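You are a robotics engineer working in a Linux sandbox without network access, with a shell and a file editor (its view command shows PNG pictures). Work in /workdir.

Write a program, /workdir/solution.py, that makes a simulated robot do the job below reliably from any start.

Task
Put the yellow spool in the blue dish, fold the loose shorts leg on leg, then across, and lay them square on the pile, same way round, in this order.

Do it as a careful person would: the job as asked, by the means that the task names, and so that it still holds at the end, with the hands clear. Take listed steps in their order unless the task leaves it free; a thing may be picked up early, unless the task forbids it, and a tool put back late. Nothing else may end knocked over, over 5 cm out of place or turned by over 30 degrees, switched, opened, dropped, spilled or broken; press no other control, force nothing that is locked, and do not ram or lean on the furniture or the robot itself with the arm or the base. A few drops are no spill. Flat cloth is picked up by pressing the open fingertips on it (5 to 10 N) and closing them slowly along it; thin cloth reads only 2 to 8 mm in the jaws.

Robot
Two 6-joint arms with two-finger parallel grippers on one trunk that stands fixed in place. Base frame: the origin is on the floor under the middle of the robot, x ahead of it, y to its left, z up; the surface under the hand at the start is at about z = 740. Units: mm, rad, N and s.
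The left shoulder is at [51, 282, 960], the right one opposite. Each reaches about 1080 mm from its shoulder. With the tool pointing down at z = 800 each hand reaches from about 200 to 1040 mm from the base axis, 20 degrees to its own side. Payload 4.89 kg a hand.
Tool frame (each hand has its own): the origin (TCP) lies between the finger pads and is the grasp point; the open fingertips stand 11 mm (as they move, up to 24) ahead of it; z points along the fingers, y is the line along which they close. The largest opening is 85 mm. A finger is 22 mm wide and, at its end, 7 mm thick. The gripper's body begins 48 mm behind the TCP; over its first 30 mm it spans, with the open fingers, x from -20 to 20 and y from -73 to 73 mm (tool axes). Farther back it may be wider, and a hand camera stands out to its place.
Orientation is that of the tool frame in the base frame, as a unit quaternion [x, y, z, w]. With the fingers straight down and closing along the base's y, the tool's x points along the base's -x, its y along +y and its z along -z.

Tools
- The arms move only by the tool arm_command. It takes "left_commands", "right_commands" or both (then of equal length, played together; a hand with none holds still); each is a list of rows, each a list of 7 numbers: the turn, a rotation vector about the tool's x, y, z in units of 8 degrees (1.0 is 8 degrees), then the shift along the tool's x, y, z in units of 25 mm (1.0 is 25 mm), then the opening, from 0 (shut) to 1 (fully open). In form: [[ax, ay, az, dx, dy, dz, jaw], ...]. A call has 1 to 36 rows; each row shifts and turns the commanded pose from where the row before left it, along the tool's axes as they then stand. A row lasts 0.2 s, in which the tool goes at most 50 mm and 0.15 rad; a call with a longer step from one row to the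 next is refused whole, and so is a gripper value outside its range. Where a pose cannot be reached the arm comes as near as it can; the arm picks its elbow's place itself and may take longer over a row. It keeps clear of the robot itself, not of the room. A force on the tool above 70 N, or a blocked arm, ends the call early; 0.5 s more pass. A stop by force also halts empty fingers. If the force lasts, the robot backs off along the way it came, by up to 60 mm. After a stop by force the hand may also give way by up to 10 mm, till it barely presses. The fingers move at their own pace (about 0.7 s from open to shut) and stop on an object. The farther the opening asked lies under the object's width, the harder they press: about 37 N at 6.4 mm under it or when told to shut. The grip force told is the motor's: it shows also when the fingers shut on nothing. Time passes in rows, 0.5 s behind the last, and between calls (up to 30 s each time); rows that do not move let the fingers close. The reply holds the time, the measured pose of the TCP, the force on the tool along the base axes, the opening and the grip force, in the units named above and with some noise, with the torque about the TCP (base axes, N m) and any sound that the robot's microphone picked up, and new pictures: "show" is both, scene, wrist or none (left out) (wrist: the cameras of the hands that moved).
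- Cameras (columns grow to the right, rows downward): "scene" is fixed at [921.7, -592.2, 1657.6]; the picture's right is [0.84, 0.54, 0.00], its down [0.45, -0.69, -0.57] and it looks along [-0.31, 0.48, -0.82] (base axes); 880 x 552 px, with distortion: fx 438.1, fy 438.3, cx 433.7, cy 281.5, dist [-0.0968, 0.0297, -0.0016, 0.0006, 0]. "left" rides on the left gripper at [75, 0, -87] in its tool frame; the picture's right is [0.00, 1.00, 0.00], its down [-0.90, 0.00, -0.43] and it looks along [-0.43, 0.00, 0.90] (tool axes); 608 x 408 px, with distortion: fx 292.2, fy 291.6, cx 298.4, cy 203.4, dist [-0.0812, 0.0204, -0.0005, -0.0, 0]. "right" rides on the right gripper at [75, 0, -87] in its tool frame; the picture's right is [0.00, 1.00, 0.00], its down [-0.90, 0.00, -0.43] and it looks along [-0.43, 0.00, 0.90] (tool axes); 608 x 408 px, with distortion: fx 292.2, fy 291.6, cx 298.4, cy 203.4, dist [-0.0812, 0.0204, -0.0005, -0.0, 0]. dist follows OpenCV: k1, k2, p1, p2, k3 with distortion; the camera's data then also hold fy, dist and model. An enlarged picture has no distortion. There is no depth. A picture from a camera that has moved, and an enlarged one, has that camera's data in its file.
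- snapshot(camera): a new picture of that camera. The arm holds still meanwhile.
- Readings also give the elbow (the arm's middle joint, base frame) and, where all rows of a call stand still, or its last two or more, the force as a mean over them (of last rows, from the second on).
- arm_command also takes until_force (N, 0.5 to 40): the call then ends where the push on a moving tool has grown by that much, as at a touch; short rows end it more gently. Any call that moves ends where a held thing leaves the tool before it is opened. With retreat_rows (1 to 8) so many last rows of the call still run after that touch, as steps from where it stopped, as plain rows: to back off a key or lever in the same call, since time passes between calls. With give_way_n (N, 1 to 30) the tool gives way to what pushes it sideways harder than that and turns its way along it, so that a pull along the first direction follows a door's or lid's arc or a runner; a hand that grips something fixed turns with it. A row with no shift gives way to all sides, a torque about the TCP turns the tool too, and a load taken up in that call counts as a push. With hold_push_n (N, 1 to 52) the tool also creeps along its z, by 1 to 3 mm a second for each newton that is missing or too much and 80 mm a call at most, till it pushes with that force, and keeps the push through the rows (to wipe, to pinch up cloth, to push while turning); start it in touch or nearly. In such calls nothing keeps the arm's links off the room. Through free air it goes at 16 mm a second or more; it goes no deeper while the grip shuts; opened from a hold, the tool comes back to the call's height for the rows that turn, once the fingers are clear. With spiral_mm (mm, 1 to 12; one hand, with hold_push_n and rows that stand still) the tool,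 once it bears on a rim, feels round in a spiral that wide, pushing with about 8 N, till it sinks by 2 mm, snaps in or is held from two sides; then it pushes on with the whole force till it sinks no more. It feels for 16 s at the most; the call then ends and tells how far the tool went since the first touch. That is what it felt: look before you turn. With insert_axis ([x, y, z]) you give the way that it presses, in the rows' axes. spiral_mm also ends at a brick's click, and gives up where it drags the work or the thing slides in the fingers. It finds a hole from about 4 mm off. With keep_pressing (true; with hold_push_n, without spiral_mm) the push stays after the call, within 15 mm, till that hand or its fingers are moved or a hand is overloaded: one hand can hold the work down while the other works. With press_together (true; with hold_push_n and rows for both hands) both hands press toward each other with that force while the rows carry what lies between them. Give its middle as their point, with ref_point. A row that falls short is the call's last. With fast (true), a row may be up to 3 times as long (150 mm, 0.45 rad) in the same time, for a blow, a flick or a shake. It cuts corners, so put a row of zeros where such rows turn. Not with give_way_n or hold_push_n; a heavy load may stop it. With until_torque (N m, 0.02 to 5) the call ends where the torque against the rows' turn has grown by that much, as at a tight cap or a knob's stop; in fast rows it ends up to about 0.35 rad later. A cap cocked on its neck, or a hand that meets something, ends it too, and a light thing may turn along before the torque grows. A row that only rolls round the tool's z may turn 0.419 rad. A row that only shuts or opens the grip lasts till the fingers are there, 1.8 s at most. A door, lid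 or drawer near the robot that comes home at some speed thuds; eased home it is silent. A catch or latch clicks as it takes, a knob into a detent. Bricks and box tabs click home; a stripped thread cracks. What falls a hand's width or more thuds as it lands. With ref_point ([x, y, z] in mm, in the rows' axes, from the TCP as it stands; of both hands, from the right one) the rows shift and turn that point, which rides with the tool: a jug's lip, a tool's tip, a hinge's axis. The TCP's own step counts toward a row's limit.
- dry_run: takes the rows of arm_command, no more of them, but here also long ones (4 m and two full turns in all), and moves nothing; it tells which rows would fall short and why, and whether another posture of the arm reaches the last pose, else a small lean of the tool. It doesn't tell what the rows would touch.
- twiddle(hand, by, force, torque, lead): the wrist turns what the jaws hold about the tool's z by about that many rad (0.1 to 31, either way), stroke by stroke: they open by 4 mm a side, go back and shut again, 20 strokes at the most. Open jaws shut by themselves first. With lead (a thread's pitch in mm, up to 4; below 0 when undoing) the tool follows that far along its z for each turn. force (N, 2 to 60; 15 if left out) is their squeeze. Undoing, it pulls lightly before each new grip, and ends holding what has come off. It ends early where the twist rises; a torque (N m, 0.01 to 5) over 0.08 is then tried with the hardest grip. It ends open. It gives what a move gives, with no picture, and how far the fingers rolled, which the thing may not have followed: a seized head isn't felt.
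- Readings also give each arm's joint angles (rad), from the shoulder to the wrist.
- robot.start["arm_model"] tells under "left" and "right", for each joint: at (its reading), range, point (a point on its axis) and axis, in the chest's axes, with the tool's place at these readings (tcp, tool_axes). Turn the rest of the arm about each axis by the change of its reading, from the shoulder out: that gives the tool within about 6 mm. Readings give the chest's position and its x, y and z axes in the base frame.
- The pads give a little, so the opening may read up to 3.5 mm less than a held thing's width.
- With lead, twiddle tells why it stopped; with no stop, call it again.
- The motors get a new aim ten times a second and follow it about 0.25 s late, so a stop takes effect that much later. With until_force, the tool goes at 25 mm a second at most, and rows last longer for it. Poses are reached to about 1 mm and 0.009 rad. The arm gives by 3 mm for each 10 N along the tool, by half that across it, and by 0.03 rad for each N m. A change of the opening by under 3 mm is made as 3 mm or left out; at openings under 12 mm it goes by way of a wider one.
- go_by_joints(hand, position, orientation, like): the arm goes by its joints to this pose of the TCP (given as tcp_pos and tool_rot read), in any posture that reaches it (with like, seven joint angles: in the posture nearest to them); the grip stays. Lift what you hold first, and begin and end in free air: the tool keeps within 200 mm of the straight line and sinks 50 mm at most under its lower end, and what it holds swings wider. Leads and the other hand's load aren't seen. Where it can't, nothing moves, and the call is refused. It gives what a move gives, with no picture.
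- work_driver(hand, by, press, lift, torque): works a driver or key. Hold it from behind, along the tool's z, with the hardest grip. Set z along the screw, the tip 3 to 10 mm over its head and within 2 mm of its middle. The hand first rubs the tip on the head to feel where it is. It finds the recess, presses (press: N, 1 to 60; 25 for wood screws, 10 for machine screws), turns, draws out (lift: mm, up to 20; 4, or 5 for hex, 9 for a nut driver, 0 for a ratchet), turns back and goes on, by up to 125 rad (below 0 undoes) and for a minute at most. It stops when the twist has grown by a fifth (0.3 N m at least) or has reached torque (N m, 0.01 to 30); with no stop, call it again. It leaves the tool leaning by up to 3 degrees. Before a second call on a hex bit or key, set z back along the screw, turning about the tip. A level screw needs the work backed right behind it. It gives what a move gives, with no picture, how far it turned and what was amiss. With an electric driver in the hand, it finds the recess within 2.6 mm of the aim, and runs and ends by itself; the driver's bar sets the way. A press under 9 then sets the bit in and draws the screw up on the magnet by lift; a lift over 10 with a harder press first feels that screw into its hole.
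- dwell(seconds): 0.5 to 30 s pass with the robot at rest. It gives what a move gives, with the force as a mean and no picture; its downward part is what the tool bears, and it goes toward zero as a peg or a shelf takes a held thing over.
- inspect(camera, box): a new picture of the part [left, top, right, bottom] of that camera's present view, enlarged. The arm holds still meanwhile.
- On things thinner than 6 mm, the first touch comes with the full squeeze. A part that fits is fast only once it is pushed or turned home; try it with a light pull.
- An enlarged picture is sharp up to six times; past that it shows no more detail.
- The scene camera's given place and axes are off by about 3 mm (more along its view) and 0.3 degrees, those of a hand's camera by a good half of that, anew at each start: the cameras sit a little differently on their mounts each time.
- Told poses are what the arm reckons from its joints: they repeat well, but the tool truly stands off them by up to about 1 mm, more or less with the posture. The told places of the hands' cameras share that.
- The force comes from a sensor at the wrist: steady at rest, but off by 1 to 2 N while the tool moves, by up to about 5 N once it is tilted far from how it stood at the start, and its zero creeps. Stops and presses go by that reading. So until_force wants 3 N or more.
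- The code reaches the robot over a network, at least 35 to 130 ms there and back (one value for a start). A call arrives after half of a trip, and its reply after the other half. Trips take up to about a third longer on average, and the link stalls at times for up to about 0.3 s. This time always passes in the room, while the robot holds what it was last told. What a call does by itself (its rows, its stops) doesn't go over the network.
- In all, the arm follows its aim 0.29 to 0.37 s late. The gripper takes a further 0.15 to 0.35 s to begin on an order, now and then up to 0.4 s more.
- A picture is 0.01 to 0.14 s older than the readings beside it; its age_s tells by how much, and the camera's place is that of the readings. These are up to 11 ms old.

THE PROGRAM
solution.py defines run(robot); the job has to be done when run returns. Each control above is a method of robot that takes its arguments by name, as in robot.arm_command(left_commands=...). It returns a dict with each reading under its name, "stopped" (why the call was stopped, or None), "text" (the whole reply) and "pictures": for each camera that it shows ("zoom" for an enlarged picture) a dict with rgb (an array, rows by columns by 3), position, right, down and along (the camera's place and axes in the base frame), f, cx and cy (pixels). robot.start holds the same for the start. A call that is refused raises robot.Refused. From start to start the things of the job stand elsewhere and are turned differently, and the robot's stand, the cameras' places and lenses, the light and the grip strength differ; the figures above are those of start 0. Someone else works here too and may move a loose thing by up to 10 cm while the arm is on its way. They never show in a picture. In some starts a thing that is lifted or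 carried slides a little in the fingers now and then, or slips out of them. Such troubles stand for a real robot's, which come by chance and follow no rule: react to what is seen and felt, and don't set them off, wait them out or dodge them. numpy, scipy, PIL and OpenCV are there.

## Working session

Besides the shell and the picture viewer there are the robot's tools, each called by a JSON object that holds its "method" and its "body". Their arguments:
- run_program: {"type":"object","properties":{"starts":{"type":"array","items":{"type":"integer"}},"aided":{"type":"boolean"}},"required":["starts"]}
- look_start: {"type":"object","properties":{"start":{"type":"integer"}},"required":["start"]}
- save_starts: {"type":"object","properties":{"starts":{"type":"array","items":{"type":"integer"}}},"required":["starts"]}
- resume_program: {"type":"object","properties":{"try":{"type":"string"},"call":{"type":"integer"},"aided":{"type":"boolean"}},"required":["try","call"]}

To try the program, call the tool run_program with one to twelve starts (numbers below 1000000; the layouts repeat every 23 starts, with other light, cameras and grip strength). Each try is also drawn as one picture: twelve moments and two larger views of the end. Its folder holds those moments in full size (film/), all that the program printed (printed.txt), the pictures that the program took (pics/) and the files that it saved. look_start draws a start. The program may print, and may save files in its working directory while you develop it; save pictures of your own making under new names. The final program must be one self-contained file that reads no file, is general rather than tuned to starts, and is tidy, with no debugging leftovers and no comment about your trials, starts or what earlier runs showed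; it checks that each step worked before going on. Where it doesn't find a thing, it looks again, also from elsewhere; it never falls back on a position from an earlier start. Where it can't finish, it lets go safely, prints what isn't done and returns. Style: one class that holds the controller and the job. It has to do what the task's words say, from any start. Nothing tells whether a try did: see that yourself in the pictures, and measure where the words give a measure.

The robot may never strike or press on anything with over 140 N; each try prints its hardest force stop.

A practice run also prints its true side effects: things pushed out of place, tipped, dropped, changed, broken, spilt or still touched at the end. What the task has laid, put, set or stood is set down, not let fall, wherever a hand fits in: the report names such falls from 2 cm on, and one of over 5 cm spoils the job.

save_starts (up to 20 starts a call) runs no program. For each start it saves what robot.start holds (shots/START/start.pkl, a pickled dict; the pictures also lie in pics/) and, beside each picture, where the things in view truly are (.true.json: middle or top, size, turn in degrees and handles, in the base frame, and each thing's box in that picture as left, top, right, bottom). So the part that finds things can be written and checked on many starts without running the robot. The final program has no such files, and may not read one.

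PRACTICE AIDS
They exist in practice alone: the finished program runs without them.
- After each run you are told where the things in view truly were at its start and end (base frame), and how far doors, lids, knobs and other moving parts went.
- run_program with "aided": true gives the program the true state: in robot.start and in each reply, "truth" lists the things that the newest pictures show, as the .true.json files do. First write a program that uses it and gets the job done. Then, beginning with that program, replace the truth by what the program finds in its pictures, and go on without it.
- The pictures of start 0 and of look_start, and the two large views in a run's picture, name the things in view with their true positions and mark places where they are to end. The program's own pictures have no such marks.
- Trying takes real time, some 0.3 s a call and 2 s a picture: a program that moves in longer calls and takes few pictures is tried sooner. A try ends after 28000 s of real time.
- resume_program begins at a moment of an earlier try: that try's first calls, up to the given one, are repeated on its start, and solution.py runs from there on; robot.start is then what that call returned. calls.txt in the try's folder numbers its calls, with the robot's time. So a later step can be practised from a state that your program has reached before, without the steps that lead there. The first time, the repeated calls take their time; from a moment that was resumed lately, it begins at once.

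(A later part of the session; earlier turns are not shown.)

View /workdir/v/s.jpg

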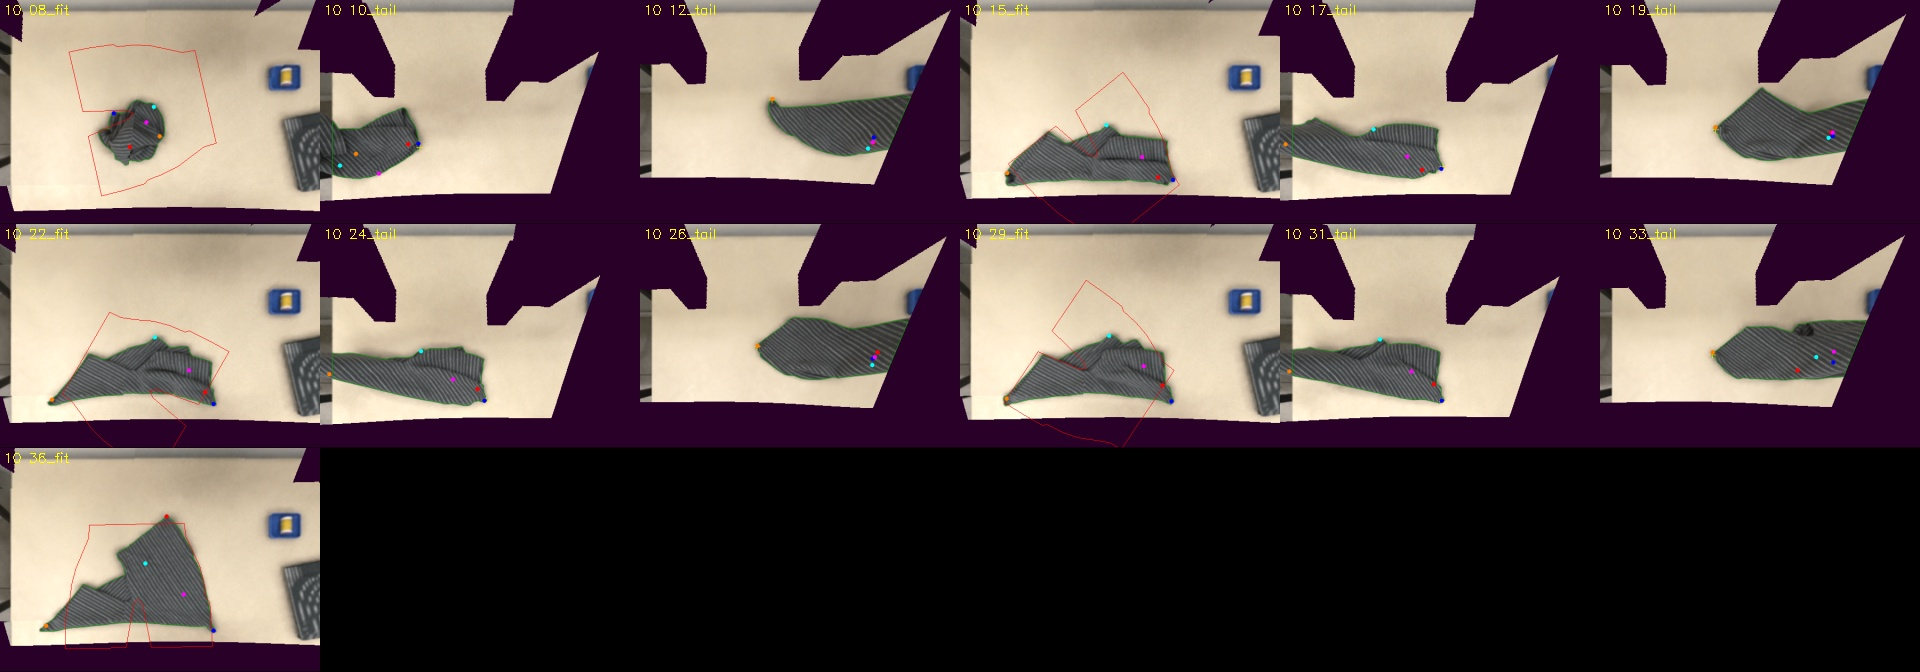

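```bash
cd /workdir && for d in runs/010_start* runs/009_start*; do echo "== $d"; awk '/hold_push/{getline; print "   pinch", $0} /trail|\] lay |\] fit|ERROR|fold_hang|halving|edges/{print}' $d/log.txt | sed -e 's/F\[[^]]*\]//g' -e 's/np.float64//g' -e 's/array//g'| cut -c1-130 | grep -v "edges \[\]"; done | sed -e 's/\[ *[0-9]* *\([0-9.]*\)\]/\1/' | head -230
```

```text
== runs/010_start0
38.7 fit (([784.4,  20.9]), 101.96823693046487, (279.20620086097614)) area 41016
53.5 trail left [498. 510.] 90.0 0.0
   pinch 74.8  cmd 2  R[499, 186, 793] g2.1  miss 3  
76.8 trail right [ 618. -450.] -90.0 0.0
   pinch 98.9  cmd 2  L[575, 46, 793] g4.4  miss 4  
105.2 lay [423.  75.] 0 span 590
116.8 fit (([888.8,  57.6]), 179.0435585845108, (117.31910602098127)) area 183364
116.8 edges [('waist', (1.26), [[868.0, -110.0], [861.0, 246.0]], (356, 0.01, (0.9), -87, 83, 77)), ('seam', (1.07), [[41
   pinch 128.6  cmd 2  L[849, 210, 790] g6.5  R[855, -76, 791] g4.7  miss 7  
133.4 lay [848. 100.] 15 span 283.35528140056084
146.1 fit (([859.1,  91.3]), -167.76040936763997, (19.697722901660782)) area 213556
146.1 halving {'left': (([794., 252., 766.]), 12, 0), 'right': (([383., 281., 768.]), 12, 13)}
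   pinch 156.2  cmd 2  L[788, 253, 792] g6.0  R[386, 275, 792] g2.3  miss 5  
170.3 fit (([865.9,  74.2]), -169.19776066479807, (24.364595590805944)) area 109960
170.3 fold_hanging [523.   0.] 0 32 {'left': (([604.,  -5., 766.]), -79, 0), 'right': (([ 640., -193.,  766.]), -259, 0)}
   pinch 181.4  cmd 2  L[604, -4, 795] g6.8  R[640, -193, 795] g7.5  miss 5  
193.2 fit (([516.6, 127.2]), 0.8129797715892112, (24.85227904229683)) area 72248
   pinch 210.5  cmd 2  R[526, 2, 799] g3.6  miss 3  
== runs/010_start1
43.4 fit (([572.3,  93.3]), 96.77564256830917, (283.73577291480245)) area 40012
56.0 trail left [440. 510.] 90.0 0.0
   pinch 78.9  cmd 2  R[493, 216, 794] g3.0  miss 3  
80.8 trail right [ 440. -300.] -90.0 0.0
   pinch 99.8  cmd 2  L[414, 172, 793] g3.0  miss 4  
106.2 lay [325. 175.] -15 span 590
119.7 fit (([635.7, 336.6]), -124.92619777639705, (236.64880475261367)) area 175520
119.7 edges [('waist', (1.26), [[680.0, -109.0], [776.0, 236.0]], (358, 0.01, (0.89), 89, 75, 78)), ('seam', (1.0), [[227
   pinch 131.5  cmd 2  L[751, 208, 790] g7.0  R[675, -70, 792] g4.4  miss 7  
136.1 lay [825. 100.] 0 span 293.7109543917821
146.9 fit (([842.7,  99.2]), -179.69630148101479, (21.318857525604354)) area 213536
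146.9 fold_hanging [600. 150.] -75 32 {'left': (([818.,  96., 766.]), 0, 0), 'right': (([523., 101., 766.]), 0, 0)}
   pinch 157.8  cmd 2  L[816, 97, 793] g7.0  R[522, 100, 793] g3.3  miss 5  
171.5 fit (([769.2, 195.8]), -165.66648085258964, (19.606278380650377)) area 109304
171.5 fold_hanging [525.   0.] 0 32 {'left': (([512., 105., 766.]), -76, 0), 'right': (([562., -92., 766.]), -256, 0)}
   pinch 181.1  cmd 2  L[511, 106, 796] g7.0  R[561, -93, 796] g6.7  miss 6  
194.5 fit (([515.2, 127.4]), 0.19430078887196564, (17.22416445488574)) area 72296
   pinch 206.5  cmd 2  R[524, 3, 801] g3.7  miss 2  
== runs/010_start10
42.0 fit (([ 680.1, -286.1]), 102.75652523559125, (279.4642537822092)) area 40312
53.2 trail left [486. 450.] 90.0 0.0
   pinch 69.5  cmd 2  R[498, 132, 796] g4.8  miss 3  
70.7 trail right [ 546. -390.] -90.0 0.0
   pinch 87.4  cmd 2  L[648, -13, 794] g3.1  miss 3  
94.8 lay [371.   0.] 0 span 590
106.5 fit (([ 238.5, -199.5]), 38.60288903359615, (238.3195507984372)) area 97192
   pinch 120.5  cmd 2  L[366, 296, 794] g4.0  miss 3  
120.5 trail left [486. 450.] 90.0 0.0
   pinch 143.1  cmd 2  R[423, -103, 795] g6.8  miss 3  
144.4 trail right [ 546. -390.] -90.0 0.0
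   pinch 165.9  cmd 2  L[554, 32, 795] g4.8  miss 2  
174.1 lay [371.   0.] 0 span 590
185.6 fit (([557.8, 163.5]), -120.13008642190154, (318.9847342220542)) area 92796
   pinch 203.1  cmd 2  L[375, 283, 792] g5.2  miss 3  
203.1 trail left [486. 450.] 90.0 0.0
   pinch 223.7  cmd 2  R[393, -124, 792] g3.6  miss 2  
225.6 trail right [ 546. -390.] -90.0 0.0
   pinch 246.8  cmd 2  L[580, 26, 794] g3.6  miss 3  
253.9 lay [371.   0.] 0 span 590
266.7 fit (([ 346.9, -218.2]), 56.27007727960303, (226.0953633538672)) area 98688
   pinch 284.7  cmd 2  L[383, 304, 795] g4.3  miss 2  
284.7 trail left [486. 450.] 90.0 0.0
   pinch 300.1  cmd 2  R[394, -105, 793] g7.6  miss 4  
302.0 trail right [ 546. -390.] -90.0 0.0
   pinch 317.1  cmd 2  L[550, 43, 794] g5.5  miss 3  
323.7 lay [371.   0.] 0 span 590
334.4 fit (([756.4, -28.6]), -179.1325766393595, (149.57877730317497)) area 139652
334.4 edges [('seam', (1.07), [[353.0, -318.0], [788.0, -143.0]], (469, 0.03, (0.87), 16, 136, 82))]
   pinch 342.7 ERROR stopped in row 5 (left hand): the force on the tool passed its limit at 70 N (the readings are from 
342.7 ERROR stopped in row 5 (left hand): the force on the tool passed its limit at 70 N (the readings are from after the
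== runs/010_start6
40.3 fit (([677.4,  -8.4]), 94.28471677995475, (284.0884984257108)) area 40468
54.2 trail left [534. 510.] 90.0 0.0
   pinch 76.3  cmd 2  R[552, 187, 797] g2.5  miss 3  
78.4 trail right [ 534. -450.] -90.0 0.0
   pinch 101.1  cmd 2  L[494, 23, 793] g3.1  miss 4  
107.8 lay [394.  75.] 0 span 590
120.3 fit (([816.8,  40.8]), 179.03361691894125, (146.13747862828876)) area 144128
120.3 edges [('seam', (1.07), [[402.0, -239.0], [848.0, -72.0]], (476, 0.03, (0.9), 17, 102, 87))]
   pinch 130.3 ERROR stopped in row 5 (left hand): the force on the tool passed its limit at 70 N (the readings are from 
130.3 ERROR stopped in row 5 (left hand): the force on the tool passed its limit at 70 N (the readings are from after the
142.2 fit (([815.5,  44.6]), 179.85714470560288, (143.9845411026837)) area 143052
142.2 edges [('seam', (1.08), [[405.0, -240.0], [847.0, -76.0]], (471, 0.03, (0.91), 18, 100, 90))]
   pinch 152.7  cmd 2  L[410, 371, 792] g3.1  R[819, -66, 792] g2.8  miss 5  
159.1 lay [394.  75.] 0 span 590
170.8 fit (([843.4,  64.3]), 178.31073123214514, (110.28251375403438)) area 176156
170.8 edges [('waist', (1.17), [[796.0, -120.0], [813.0, 235.0]], (355, 0.01, (0.92), 84, 83, 60)), ('seam', (0.83), [[81
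   pinch 182.4  cmd 2  L[797, 198, 792] g5.3  R[783, -84, 792] g8.7  miss 7  
187.1 lay [844.  75.] 10 span 281.21654516987786
201.0 fit (([856.2,  75.1]), -171.70706146724052, (17.582991251148137)) area 219088
201.0 edges [('waist', (1.15), [[888.0, -85.0], [820.0, 246.0]], (338, 0.02, (0.91), 86, 88, 62)), ('seam', (1.12), [[438
   pinch 211.6  cmd 2  L[360, 269, 792] g4.0  R[449, -252, 790] g4.3  miss 6  
219.9 lay [394.  75.] 0 span 590
== runs/010_start7
32.1 fit (([ 656.7, -347.4]), 72.76559249208876, (280.73245235503833)) area 39872
46.4 trail left [542. 420.] 90.0 0.21931533570226663
   pinch 64.9  cmd 2  R[546, 45, 793] g2.4  miss 4  
66.2 trail right [ 572. -450.] -90.0 0.0
   pinch 88.0  cmd 2  L[568, 66, 793] g4.8  miss 4  
94.2 lay [442.  75.] 0 span 590
106.2 fit (([377.5, 250.2]), -32.84385820644282, (210.4438249841692)) area 139320
106.2 edges [('seam', (1.13), [[879.0, 246.0], [431.0, 395.0]], (472, 0.03, (0.9), -15, 82, 126))]
   pinch 118.2  cmd 2  L[851, 239, 790] g2.7  R[439, -186, 790] g4.5  miss 6  
124.5 lay [442.  75.] 0 span 590
135.7 fit (([887.6,  73.9]), -179.70363996867306, (118.09424634370403)) area 171272
135.7 edges [('waist', (1.11), [[856.0, -85.0], [855.0, 248.0]], (333, 0.01, (0.91), -86, 59, 80))]
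   pinch 146.6  cmd 2  L[838, 212, 791] g8.4  R[842, -48, 791] g4.5  miss 6  
151.1 lay [867. 100.] 0 span 258.97179626320076
162.1 fit (([872. ,  87.5]), 177.85371381142068, (32.20271585417623)) area 202340
162.1 fold_hanging [642. 200.] -70 32 {'left': (([847.,  89., 766.]), -2, 0), 'right': (([532., 101., 766.]), -2, 0)}
   pinch 177.4  cmd 2  L[848, 91, 795] g8.1  R[532, 98, 798] g2.1  miss 4  
192.0 fit (([813.8, 266.8]), -157.946922864638, (28.253792825466867)) area 114924
192.0 fold_hanging [517.   0.] 0 32 {'left': (([570., 145., 766.]), -68, 0), 'right': (([647., -47., 766.]), -248, 0)}
   pinch 205.5  cmd 2  L[568, 144, 796] g3.9  R[645, -48, 796] g8.7  miss 3  
217.9 fit (([516. , 128.8]), -0.985846834074075, (16.22221438502042)) area 71444
   pinch 230.2  cmd 2  R[516, 2, 798] g3.6  miss 3  
== runs/010_start8
40.4 fit (([661.1,   8.9]), 96.40417481140231, (279.5746736729082)) area 40816
53.0 trail left [446. 480.] 90.0 0.0
   pinch 76.0  cmd 2  R[472, 181, 792] g2.3  miss 4  
77.3 trail right [ 926. -270.] -59.99999999999999 3.105684244647321
   pinch 98.9  cmd 2  L[816, 88, 793] g2.6  miss 4  
107.3 lay [396. 225.] 0 span 590
119.7 fit (([363. ,  15.8]), 53.09896782731148, (302.7652818839587)) area 82948
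   pinch 134.2  cmd 2  L[413, 532, 794] g2.3  miss 3  
134.2 trail left [446. 480.] 90.0 0.0
   pinch 158.2  cmd 2  R[410, -69, 796] g4.0  miss 3  
160.1 trail right [ 926. -270.] -59.99999999999999 3.105684244647321
   pinch 180.3  cmd 2  L[711, 84, 795] g3.3  miss 3  
186.8 lay [396. 225.] 0 span 590
199.9 fit (([316.5,  35.5]), 36.07503317193188, (203.94643248130063)) area 141452
199.9 edges [('seam', (1.04), [[371.0, -84.0], [812.0, 68.0]], (466, 0.04, (0.87), 17, 127, 98))]
   pinch 209.5  cmd 2  L[404, 508, 792] g3.6  R[782, 66, 790] g2.6  miss 6  
215.5 lay [396. 225.] 0 span 590
226.6 fit (([839.3, 212.5]), 178.4900319897155, (106.7904535326055)) area 176328
226.6 edges [('waist', (1.2), [[791.0, 27.0], [808.0, 376.0]], (350, 0.01, (0.93), 83, 79, 63)), ('seam', (0.71), [[363.0
   pinch 238.2  cmd 2  L[794, 339, 791] g5.0  R[778, 64, 791] g5.0  miss 7  
242.5 lay [821. 200.] 0 span 268.86075922744993
253.4 fit (([829.6, 204.7]), 179.3804002118134, (20.242562737417973)) area 217188
253.4 fold_hanging [596. 225.] -75 32 {'left': (([805., 205., 766.]), -1, 0), 'right': (([500., 215., 766.]), -1, 0)}
   pinch 268.8  cmd 2  L[804, 210, 794] g5.3  R[500, 214, 793] g1.3  miss 4  
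== runs/009_start0
51.2 trail left [528. 480.] 90.0 0.0
   pinch 70.6  cmd 2  R[586, 172, 792] g2.3  miss 4  
72.6 trail right [ 528. -450.] -90.0 0.0
   pinch 95.5  cmd 2  L[479, 62, 794] g3.6  miss 4  
112.8 fit [583.6 277.9] -61.97940212884408 258.84997365744397 area 173964 edges [{'kind': 'waist', 'score': (1.1868200956
   pinch 122.2  cmd 2  L[465, 187, 792] g8.3  R[491, -91, 792] g6.0  miss 5  
138.2 fit [930.9 108.1] -175.17688896268803 62.94238973842455 area 188364 edges [{'kind': 'waist', 'score': (0.9813108424
   pinch 149.6  cmd 2  L[849, 244, 794] g6.8  R[873, -31, 792] g7.3  miss 7  
166.5 fit [927.1  97.3] -178.7993715369392 73.85134521311822 area 187664 edges [{'kind': 'seam', 'score': (0.792271911624
   pinch 177.9  cmd 2  L[842, 255, 794] g6.0  R[485, 337, 792] g3.1  miss 6  
== runs/009_start1
55.7 trail left [500. 510.] 90.0 0.0
   pinch 80.3  cmd 2  R[533, 188, 793] g3.3  miss 4  
81.6 trail right [ 440. -330.] -90.0 0.0
   pinch 103.5  cmd 2  L[516, 154, 794] g4.8  miss 4  
121.5 fit [447.7 142.3] -1.4667472266653123 156.17149907377265 area 146188 edges [{'kind': 'seam', 'score': (0.8649946103
   pinch 131.1  cmd 2  L[858, 387, 791] g4.1  R[483, 293, 792] g4.1  miss 6  
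157.0 ERROR stopped in row 12 (left hand): the force on the tool passed its limit at 70 N (the readings are from after th
178.2 ERROR stopped in row 13 (left hand): the force on the tool passed its limit at 75 N (the readings are from after th
== runs/009_start17
46.6 trail left [596. 480.] 90.0 0.12087198581753726
   pinch 71.7  cmd 2  R[606, 139, 794] g2.8  miss 4  
73.7 trail right [1076. -120.] -45.0 6.68103389101565
   pinch 89.8  cmd 2  L[745, 261, 792] g2.4  miss 4  
109.9 fit [661.5  41.7] 59.5280792176994 254.6984370249677 area 173620 edges [{'kind': 'seam', 'score': (0.95611693575641
   pinch 121.8  cmd 2  L[570, 134, 792] g4.4  R[910, -30, 794] g5.6  miss 6  
140.9 fit [782.5 447.8] -93.57521257764043 135.07536165511155 area 160024 edges [{'kind': 'seam', 'score': (0.76318663551
   pinch 153.3  cmd 2  L[948, 399, 795] g4.0  R[999, -3, 798] g4.0  miss 6  
174.1 fit [879.6 508.6] -123.8318273579557 128.79491300944488 area 164236 edges [{'kind': 'seam', 'score': (0.87286607551
   pinch 184.5  cmd 2  L[987, 373, 794] g4.0  R[844, 15, 794] g4.0  miss 6  
== runs/009_start4
64.6 trail left [498. 540.] 90.0 0.0
   pinch 84.9  cmd 2  R[497, 225, 792] g2.4  miss 4  
86.9 trail right [ 588. -420.] -90.0 0.0
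   pinch 110.0  cmd 2  L[589, 114, 793] g2.4  miss 4  
129.8 fit [678.2 -81.4] 60.013066733799455 257.68638246657906 area 164524 edges [{'kind': 'waist', 'score': (0.7129900504
   pinch 140.2  cmd 2  L[576, 279, 792] g5.2  R[560, 35, 793] g4.4  miss 5  
   pinch 175.4  cmd 2  L[511, 374, 794] g4.4  miss 3  
175.4 trail left [498. 540.] 90.0 0.0
   pinch 196.3  cmd 2  R[545, -86, 793] g2.4  miss 4  
198.3 trail right [ 588. -420.] -90.0 0.0
   pinch 215.4  cmd 2  L[653, 114, 792] g3.6  miss 4  
   pinch 251.9  cmd 2  L[968, 423, 793] g6.0  miss 4  
251.9 trail left [498. 540.] 90.0 0.0
   pinch 281.0  cmd 2  R[638, -25, 792] g3.2  miss 3  
283.0 trail right [ 588. -420.] -90.0 0.0
   pinch 304.7  cmd 2  L[697, 111, 791] g4.4  miss 3  
== runs/009_start7
43.5 trail left [542. 420.] 90.0 0.21931533570226663
   pinch 64.4  cmd 2  R[534, 72, 795] g2.7  miss 3  
65.7 trail right [ 572. -420.] -90.0 0.0
   pinch 90.6  cmd 2  L[580, 60, 794] g4.8  miss 3  
107.8 fit [1004.3  212.3] -148.29963115739997 197.53960694110805 area 144440 edges [{'kind': 'seam', 'score': (1.00939128
   pinch 117.9  cmd 2  L[899, 349, 792] g4.8  R[548, 186, 790] g4.5  miss 6  
137.4 fit [735.7 309.4] -95.12054930479081 59.13355007015037 area 187852 edges [{'kind': 'seam', 'score': (1.001047644766
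   pinch 148.3  cmd 2  L[609, 275, 792] g2.7  R[436, -70, 793] g2.7  miss 5  
165.4 fit [728.  306.2] -95.36390081860746 77.71271096245532 area 191528 edges [{'kind': 'waist', 'score': (1.07731998263
   pinch 177.0  cmd 2  L[861, 266, 791] g6.9  R[600, 297, 792] g6.0  miss 6  
== runs/009_start8
52.0 trail left [536. 510.] 90.0 0.0
   pinch 72.1  cmd 2  R[565, 196, 794] g2.6  miss 4  
74.0 trail right [ 446. -180.] -90.0 2.98494991246388
   pinch 94.9  cmd 2  L[521, 202, 798] g3.6  miss 1  
113.7 fit [1052.9  363. ] -142.9105052991985 219.30940457505034 area 107568 edges [{'kind': 'waist', 'score': (0.67083367
   pinch 124.7  cmd 2  L[734, 182, 793] g7.3  R[852, -94, 793] g2.6  miss 5  
141.1 fit [888.6 169.2] 176.52026555577444 192.03896952334648 area 166808 edges [{'kind': 'seam', 'score': (1.13866675782
   pinch 151.0  cmd 2  L[862, 311, 792] g5.9  R[467, 423, 792] g3.3  miss 7  
170.5 fit [711.4 407.6] -93.98023399018032 109.66227510101253 area 166188 edges [{'kind': 'waist', 'score': (1.1848754864
   pinch 180.8  cmd 2  L[887, 359, 792] g4.3  R[600, 374, 791] g5.3  miss 6  
```

```bash
cd /workdir && grep -h -B3 "ERROR stopped" runs/010_start6/log.txt runs/010_start10/log.txt runs/009_start1/log.txt | cut -c1-420; grep -h -A1 hold_push runs/010_start6/log.txt | cut -c1-200
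```

```text
[ 1198  127.2]  cmd 12  L[414, 373, 834] g45.9 F[0.1, -0.1, -0.7] R[827, -69, 836] g46.8 F[-0.4, 0.3, 0.1] miss 3  
[ 1207  128.6]  cmd 3  L[414, 373, 765] g45.9 F[0.2, -0.3, -0.1] R[826, -69, 766] g46.8 F[-0.8, 0.5, 0.1] miss 3  
[ 1228  130.3]  cmd 5 {'hold_push_n': 7.0} L[415, 372, 765] g3.7 F[-0.7, -0.4, 1.9] R[824, -65, 766] g27.6 F[-2.2, 0.7, 4.3] miss 6 stopped in row 5 (left hand): the force on the tool passed its limit at 70 N (the readings are from after the stop); the commanded pose is now the measured one 
[ 1228  130.3] ERROR stopped in row 5 (left hand): the force on the tool passed its limit at 70 N (the readings are from after the stop); the commanded pose is now the measured one
--
[ 2677  339.4]  cmd 12  L[366, 317, 837] g46.4 F[0.0, 0.2, 0.6] R[767, -144, 836] g46.0 F[0.4, 0.0, 0.9] miss 5  
[ 2680  340.7]  cmd 3  L[366, 317, 767] g46.4 F[0.2, 0.4, 0.8] R[766, -145, 766] g46.0 F[0.1, -0.1, 1.0] miss 6  
[ 2690  342.7]  cmd 5 {'hold_push_n': 7.0} L[369, 314, 765] g3.1 F[-1.0, 0.2, 1.0] R[761, -137, 766] g17.2 F[0.8, 0.0, 2.2] miss 7 stopped in row 5 (left hand): the force on the tool passed its limit at 70 N (the readings are from after the stop); the commanded pose is now the measured one 
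[ 2690  342.7] ERROR stopped in row 5 (left hand): the force on the tool passed its limit at 70 N (the readings are from after the stop); the commanded pose is now the measured one
--
[ 1838  150.0] fit [ 736.7 -152.3] 98.51650337802174 170.7238696025258 area 158356 edges []
[ 1845  153.8]  cmd 10  R[430, -520, 1142] g84.7 F[0.5, 0.7, 0.1] miss 2  
[ 1852  157.0]  cmd 12  L[919, 278, 859] g45.9 F[-0.6, -0.6, 0.3] miss 26 stopped in row 12 (left hand): the force on the tool passed its limit at 70 N (the readings are from after the stop); the commanded pose is now the measured one 
[ 1852  157.0] ERROR stopped in row 12 (left hand): the force on the tool passed its limit at 70 N (the readings are from after the stop); the commanded pose is now the measured one
--
[ 1881  170.5] fit [ 736.9 -152.1] 98.61112317132608 170.22849048066888 area 158224 edges []
[ 1888  174.8]  cmd 11  R[430, -520, 1140] g85.1 F[0.3, -0.6, -1.0] miss 0  
[ 1894  178.2]  cmd 13  L[918, 277, 850] g45.5 F[0.5, 0.0, -0.4] miss 20 stopped in row 13 (left hand): the force on the tool passed its limit at 75 N (the readings are from after the stop); the commanded pose is now the measured one 
[ 1894  178.2] ERROR stopped in row 13 (left hand): the force on the tool passed its limit at 75 N (the readings are from after the stop); the commanded pose is now the measured one
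[  754   74.4]  cmd 5 {'hold_push_n': 7.0} R[553, 187, 769] g7.8 F[1.4, -0.5, 6.9] miss 4  
[  783   76.3]  cmd 2  R[552, 187, 797] g2.5 F[-0.2, 0.6, 0.0] miss 3  
--
[ 1002   99.9]  cmd 5 {'hold_push_n': 7.0} L[495, 23, 767] g3.1 F[0.3, -0.8, 6.3] miss 3  
[ 1012  101.1]  cmd 2  L[494, 23, 793] g3.1 F[0.2, 0.7, -0.8] miss 4  
--
[ 1228  130.3]  cmd 5 {'hold_push_n': 7.0} L[415, 372, 765] g3.7 F[-0.7, -0.4, 1.9] R[824, -65, 766] g27.6 F[-2.2, 0.7, 4.3] miss 6 stopped in row 5 (left hand): the force on the tool passed its limit
[ 1228  130.3] ERROR stopped in row 5 (left hand): the force on the tool passed its limit at 70 N (the readings are from after the stop); the commanded pose is now the measured one
--
[ 1377  151.4]  cmd 5 {'hold_push_n': 7.0} L[410, 371, 764] g3.1 F[-2.8, -0.6, 8.9] R[820, -66, 767] g2.8 F[-0.5, 0.1, 8.6] miss 3  
[ 1396  152.7]  cmd 2  L[410, 371, 792] g3.1 F[0.5, 0.1, -0.8] R[819, -66, 792] g2.8 F[-0.7, 0.9, -0.4] miss 5  
--
[ 1603  181.1]  cmd 5 {'hold_push_n': 7.0} L[798, 199, 768] g5.6 F[-0.9, 0.9, 11.7] R[783, -84, 768] g8.7 F[-0.4, 2.0, 11.0] miss 3  
[ 1614  182.4]  cmd 2  L[797, 198, 792] g5.3 F[0.2, -0.4, -1.3] R[783, -84, 792] g8.7 F[-1.2, 1.9, -0.5] miss 7  
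--
[ 1800  210.4]  cmd 5 {'hold_push_n': 7.0} L[360, 269, 766] g4.0 F[1.7, 0.3, 4.5] R[449, -252, 766] g4.7 F[-2.9, 0.8, 15.3] miss 6  
[ 1813  211.6]  cmd 2  L[360, 269, 792] g4.0 F[0.6, 0.3, -1.5] R[449, -252, 790] g4.3 F[0.1, 1.3, 0.0] miss 6  
```

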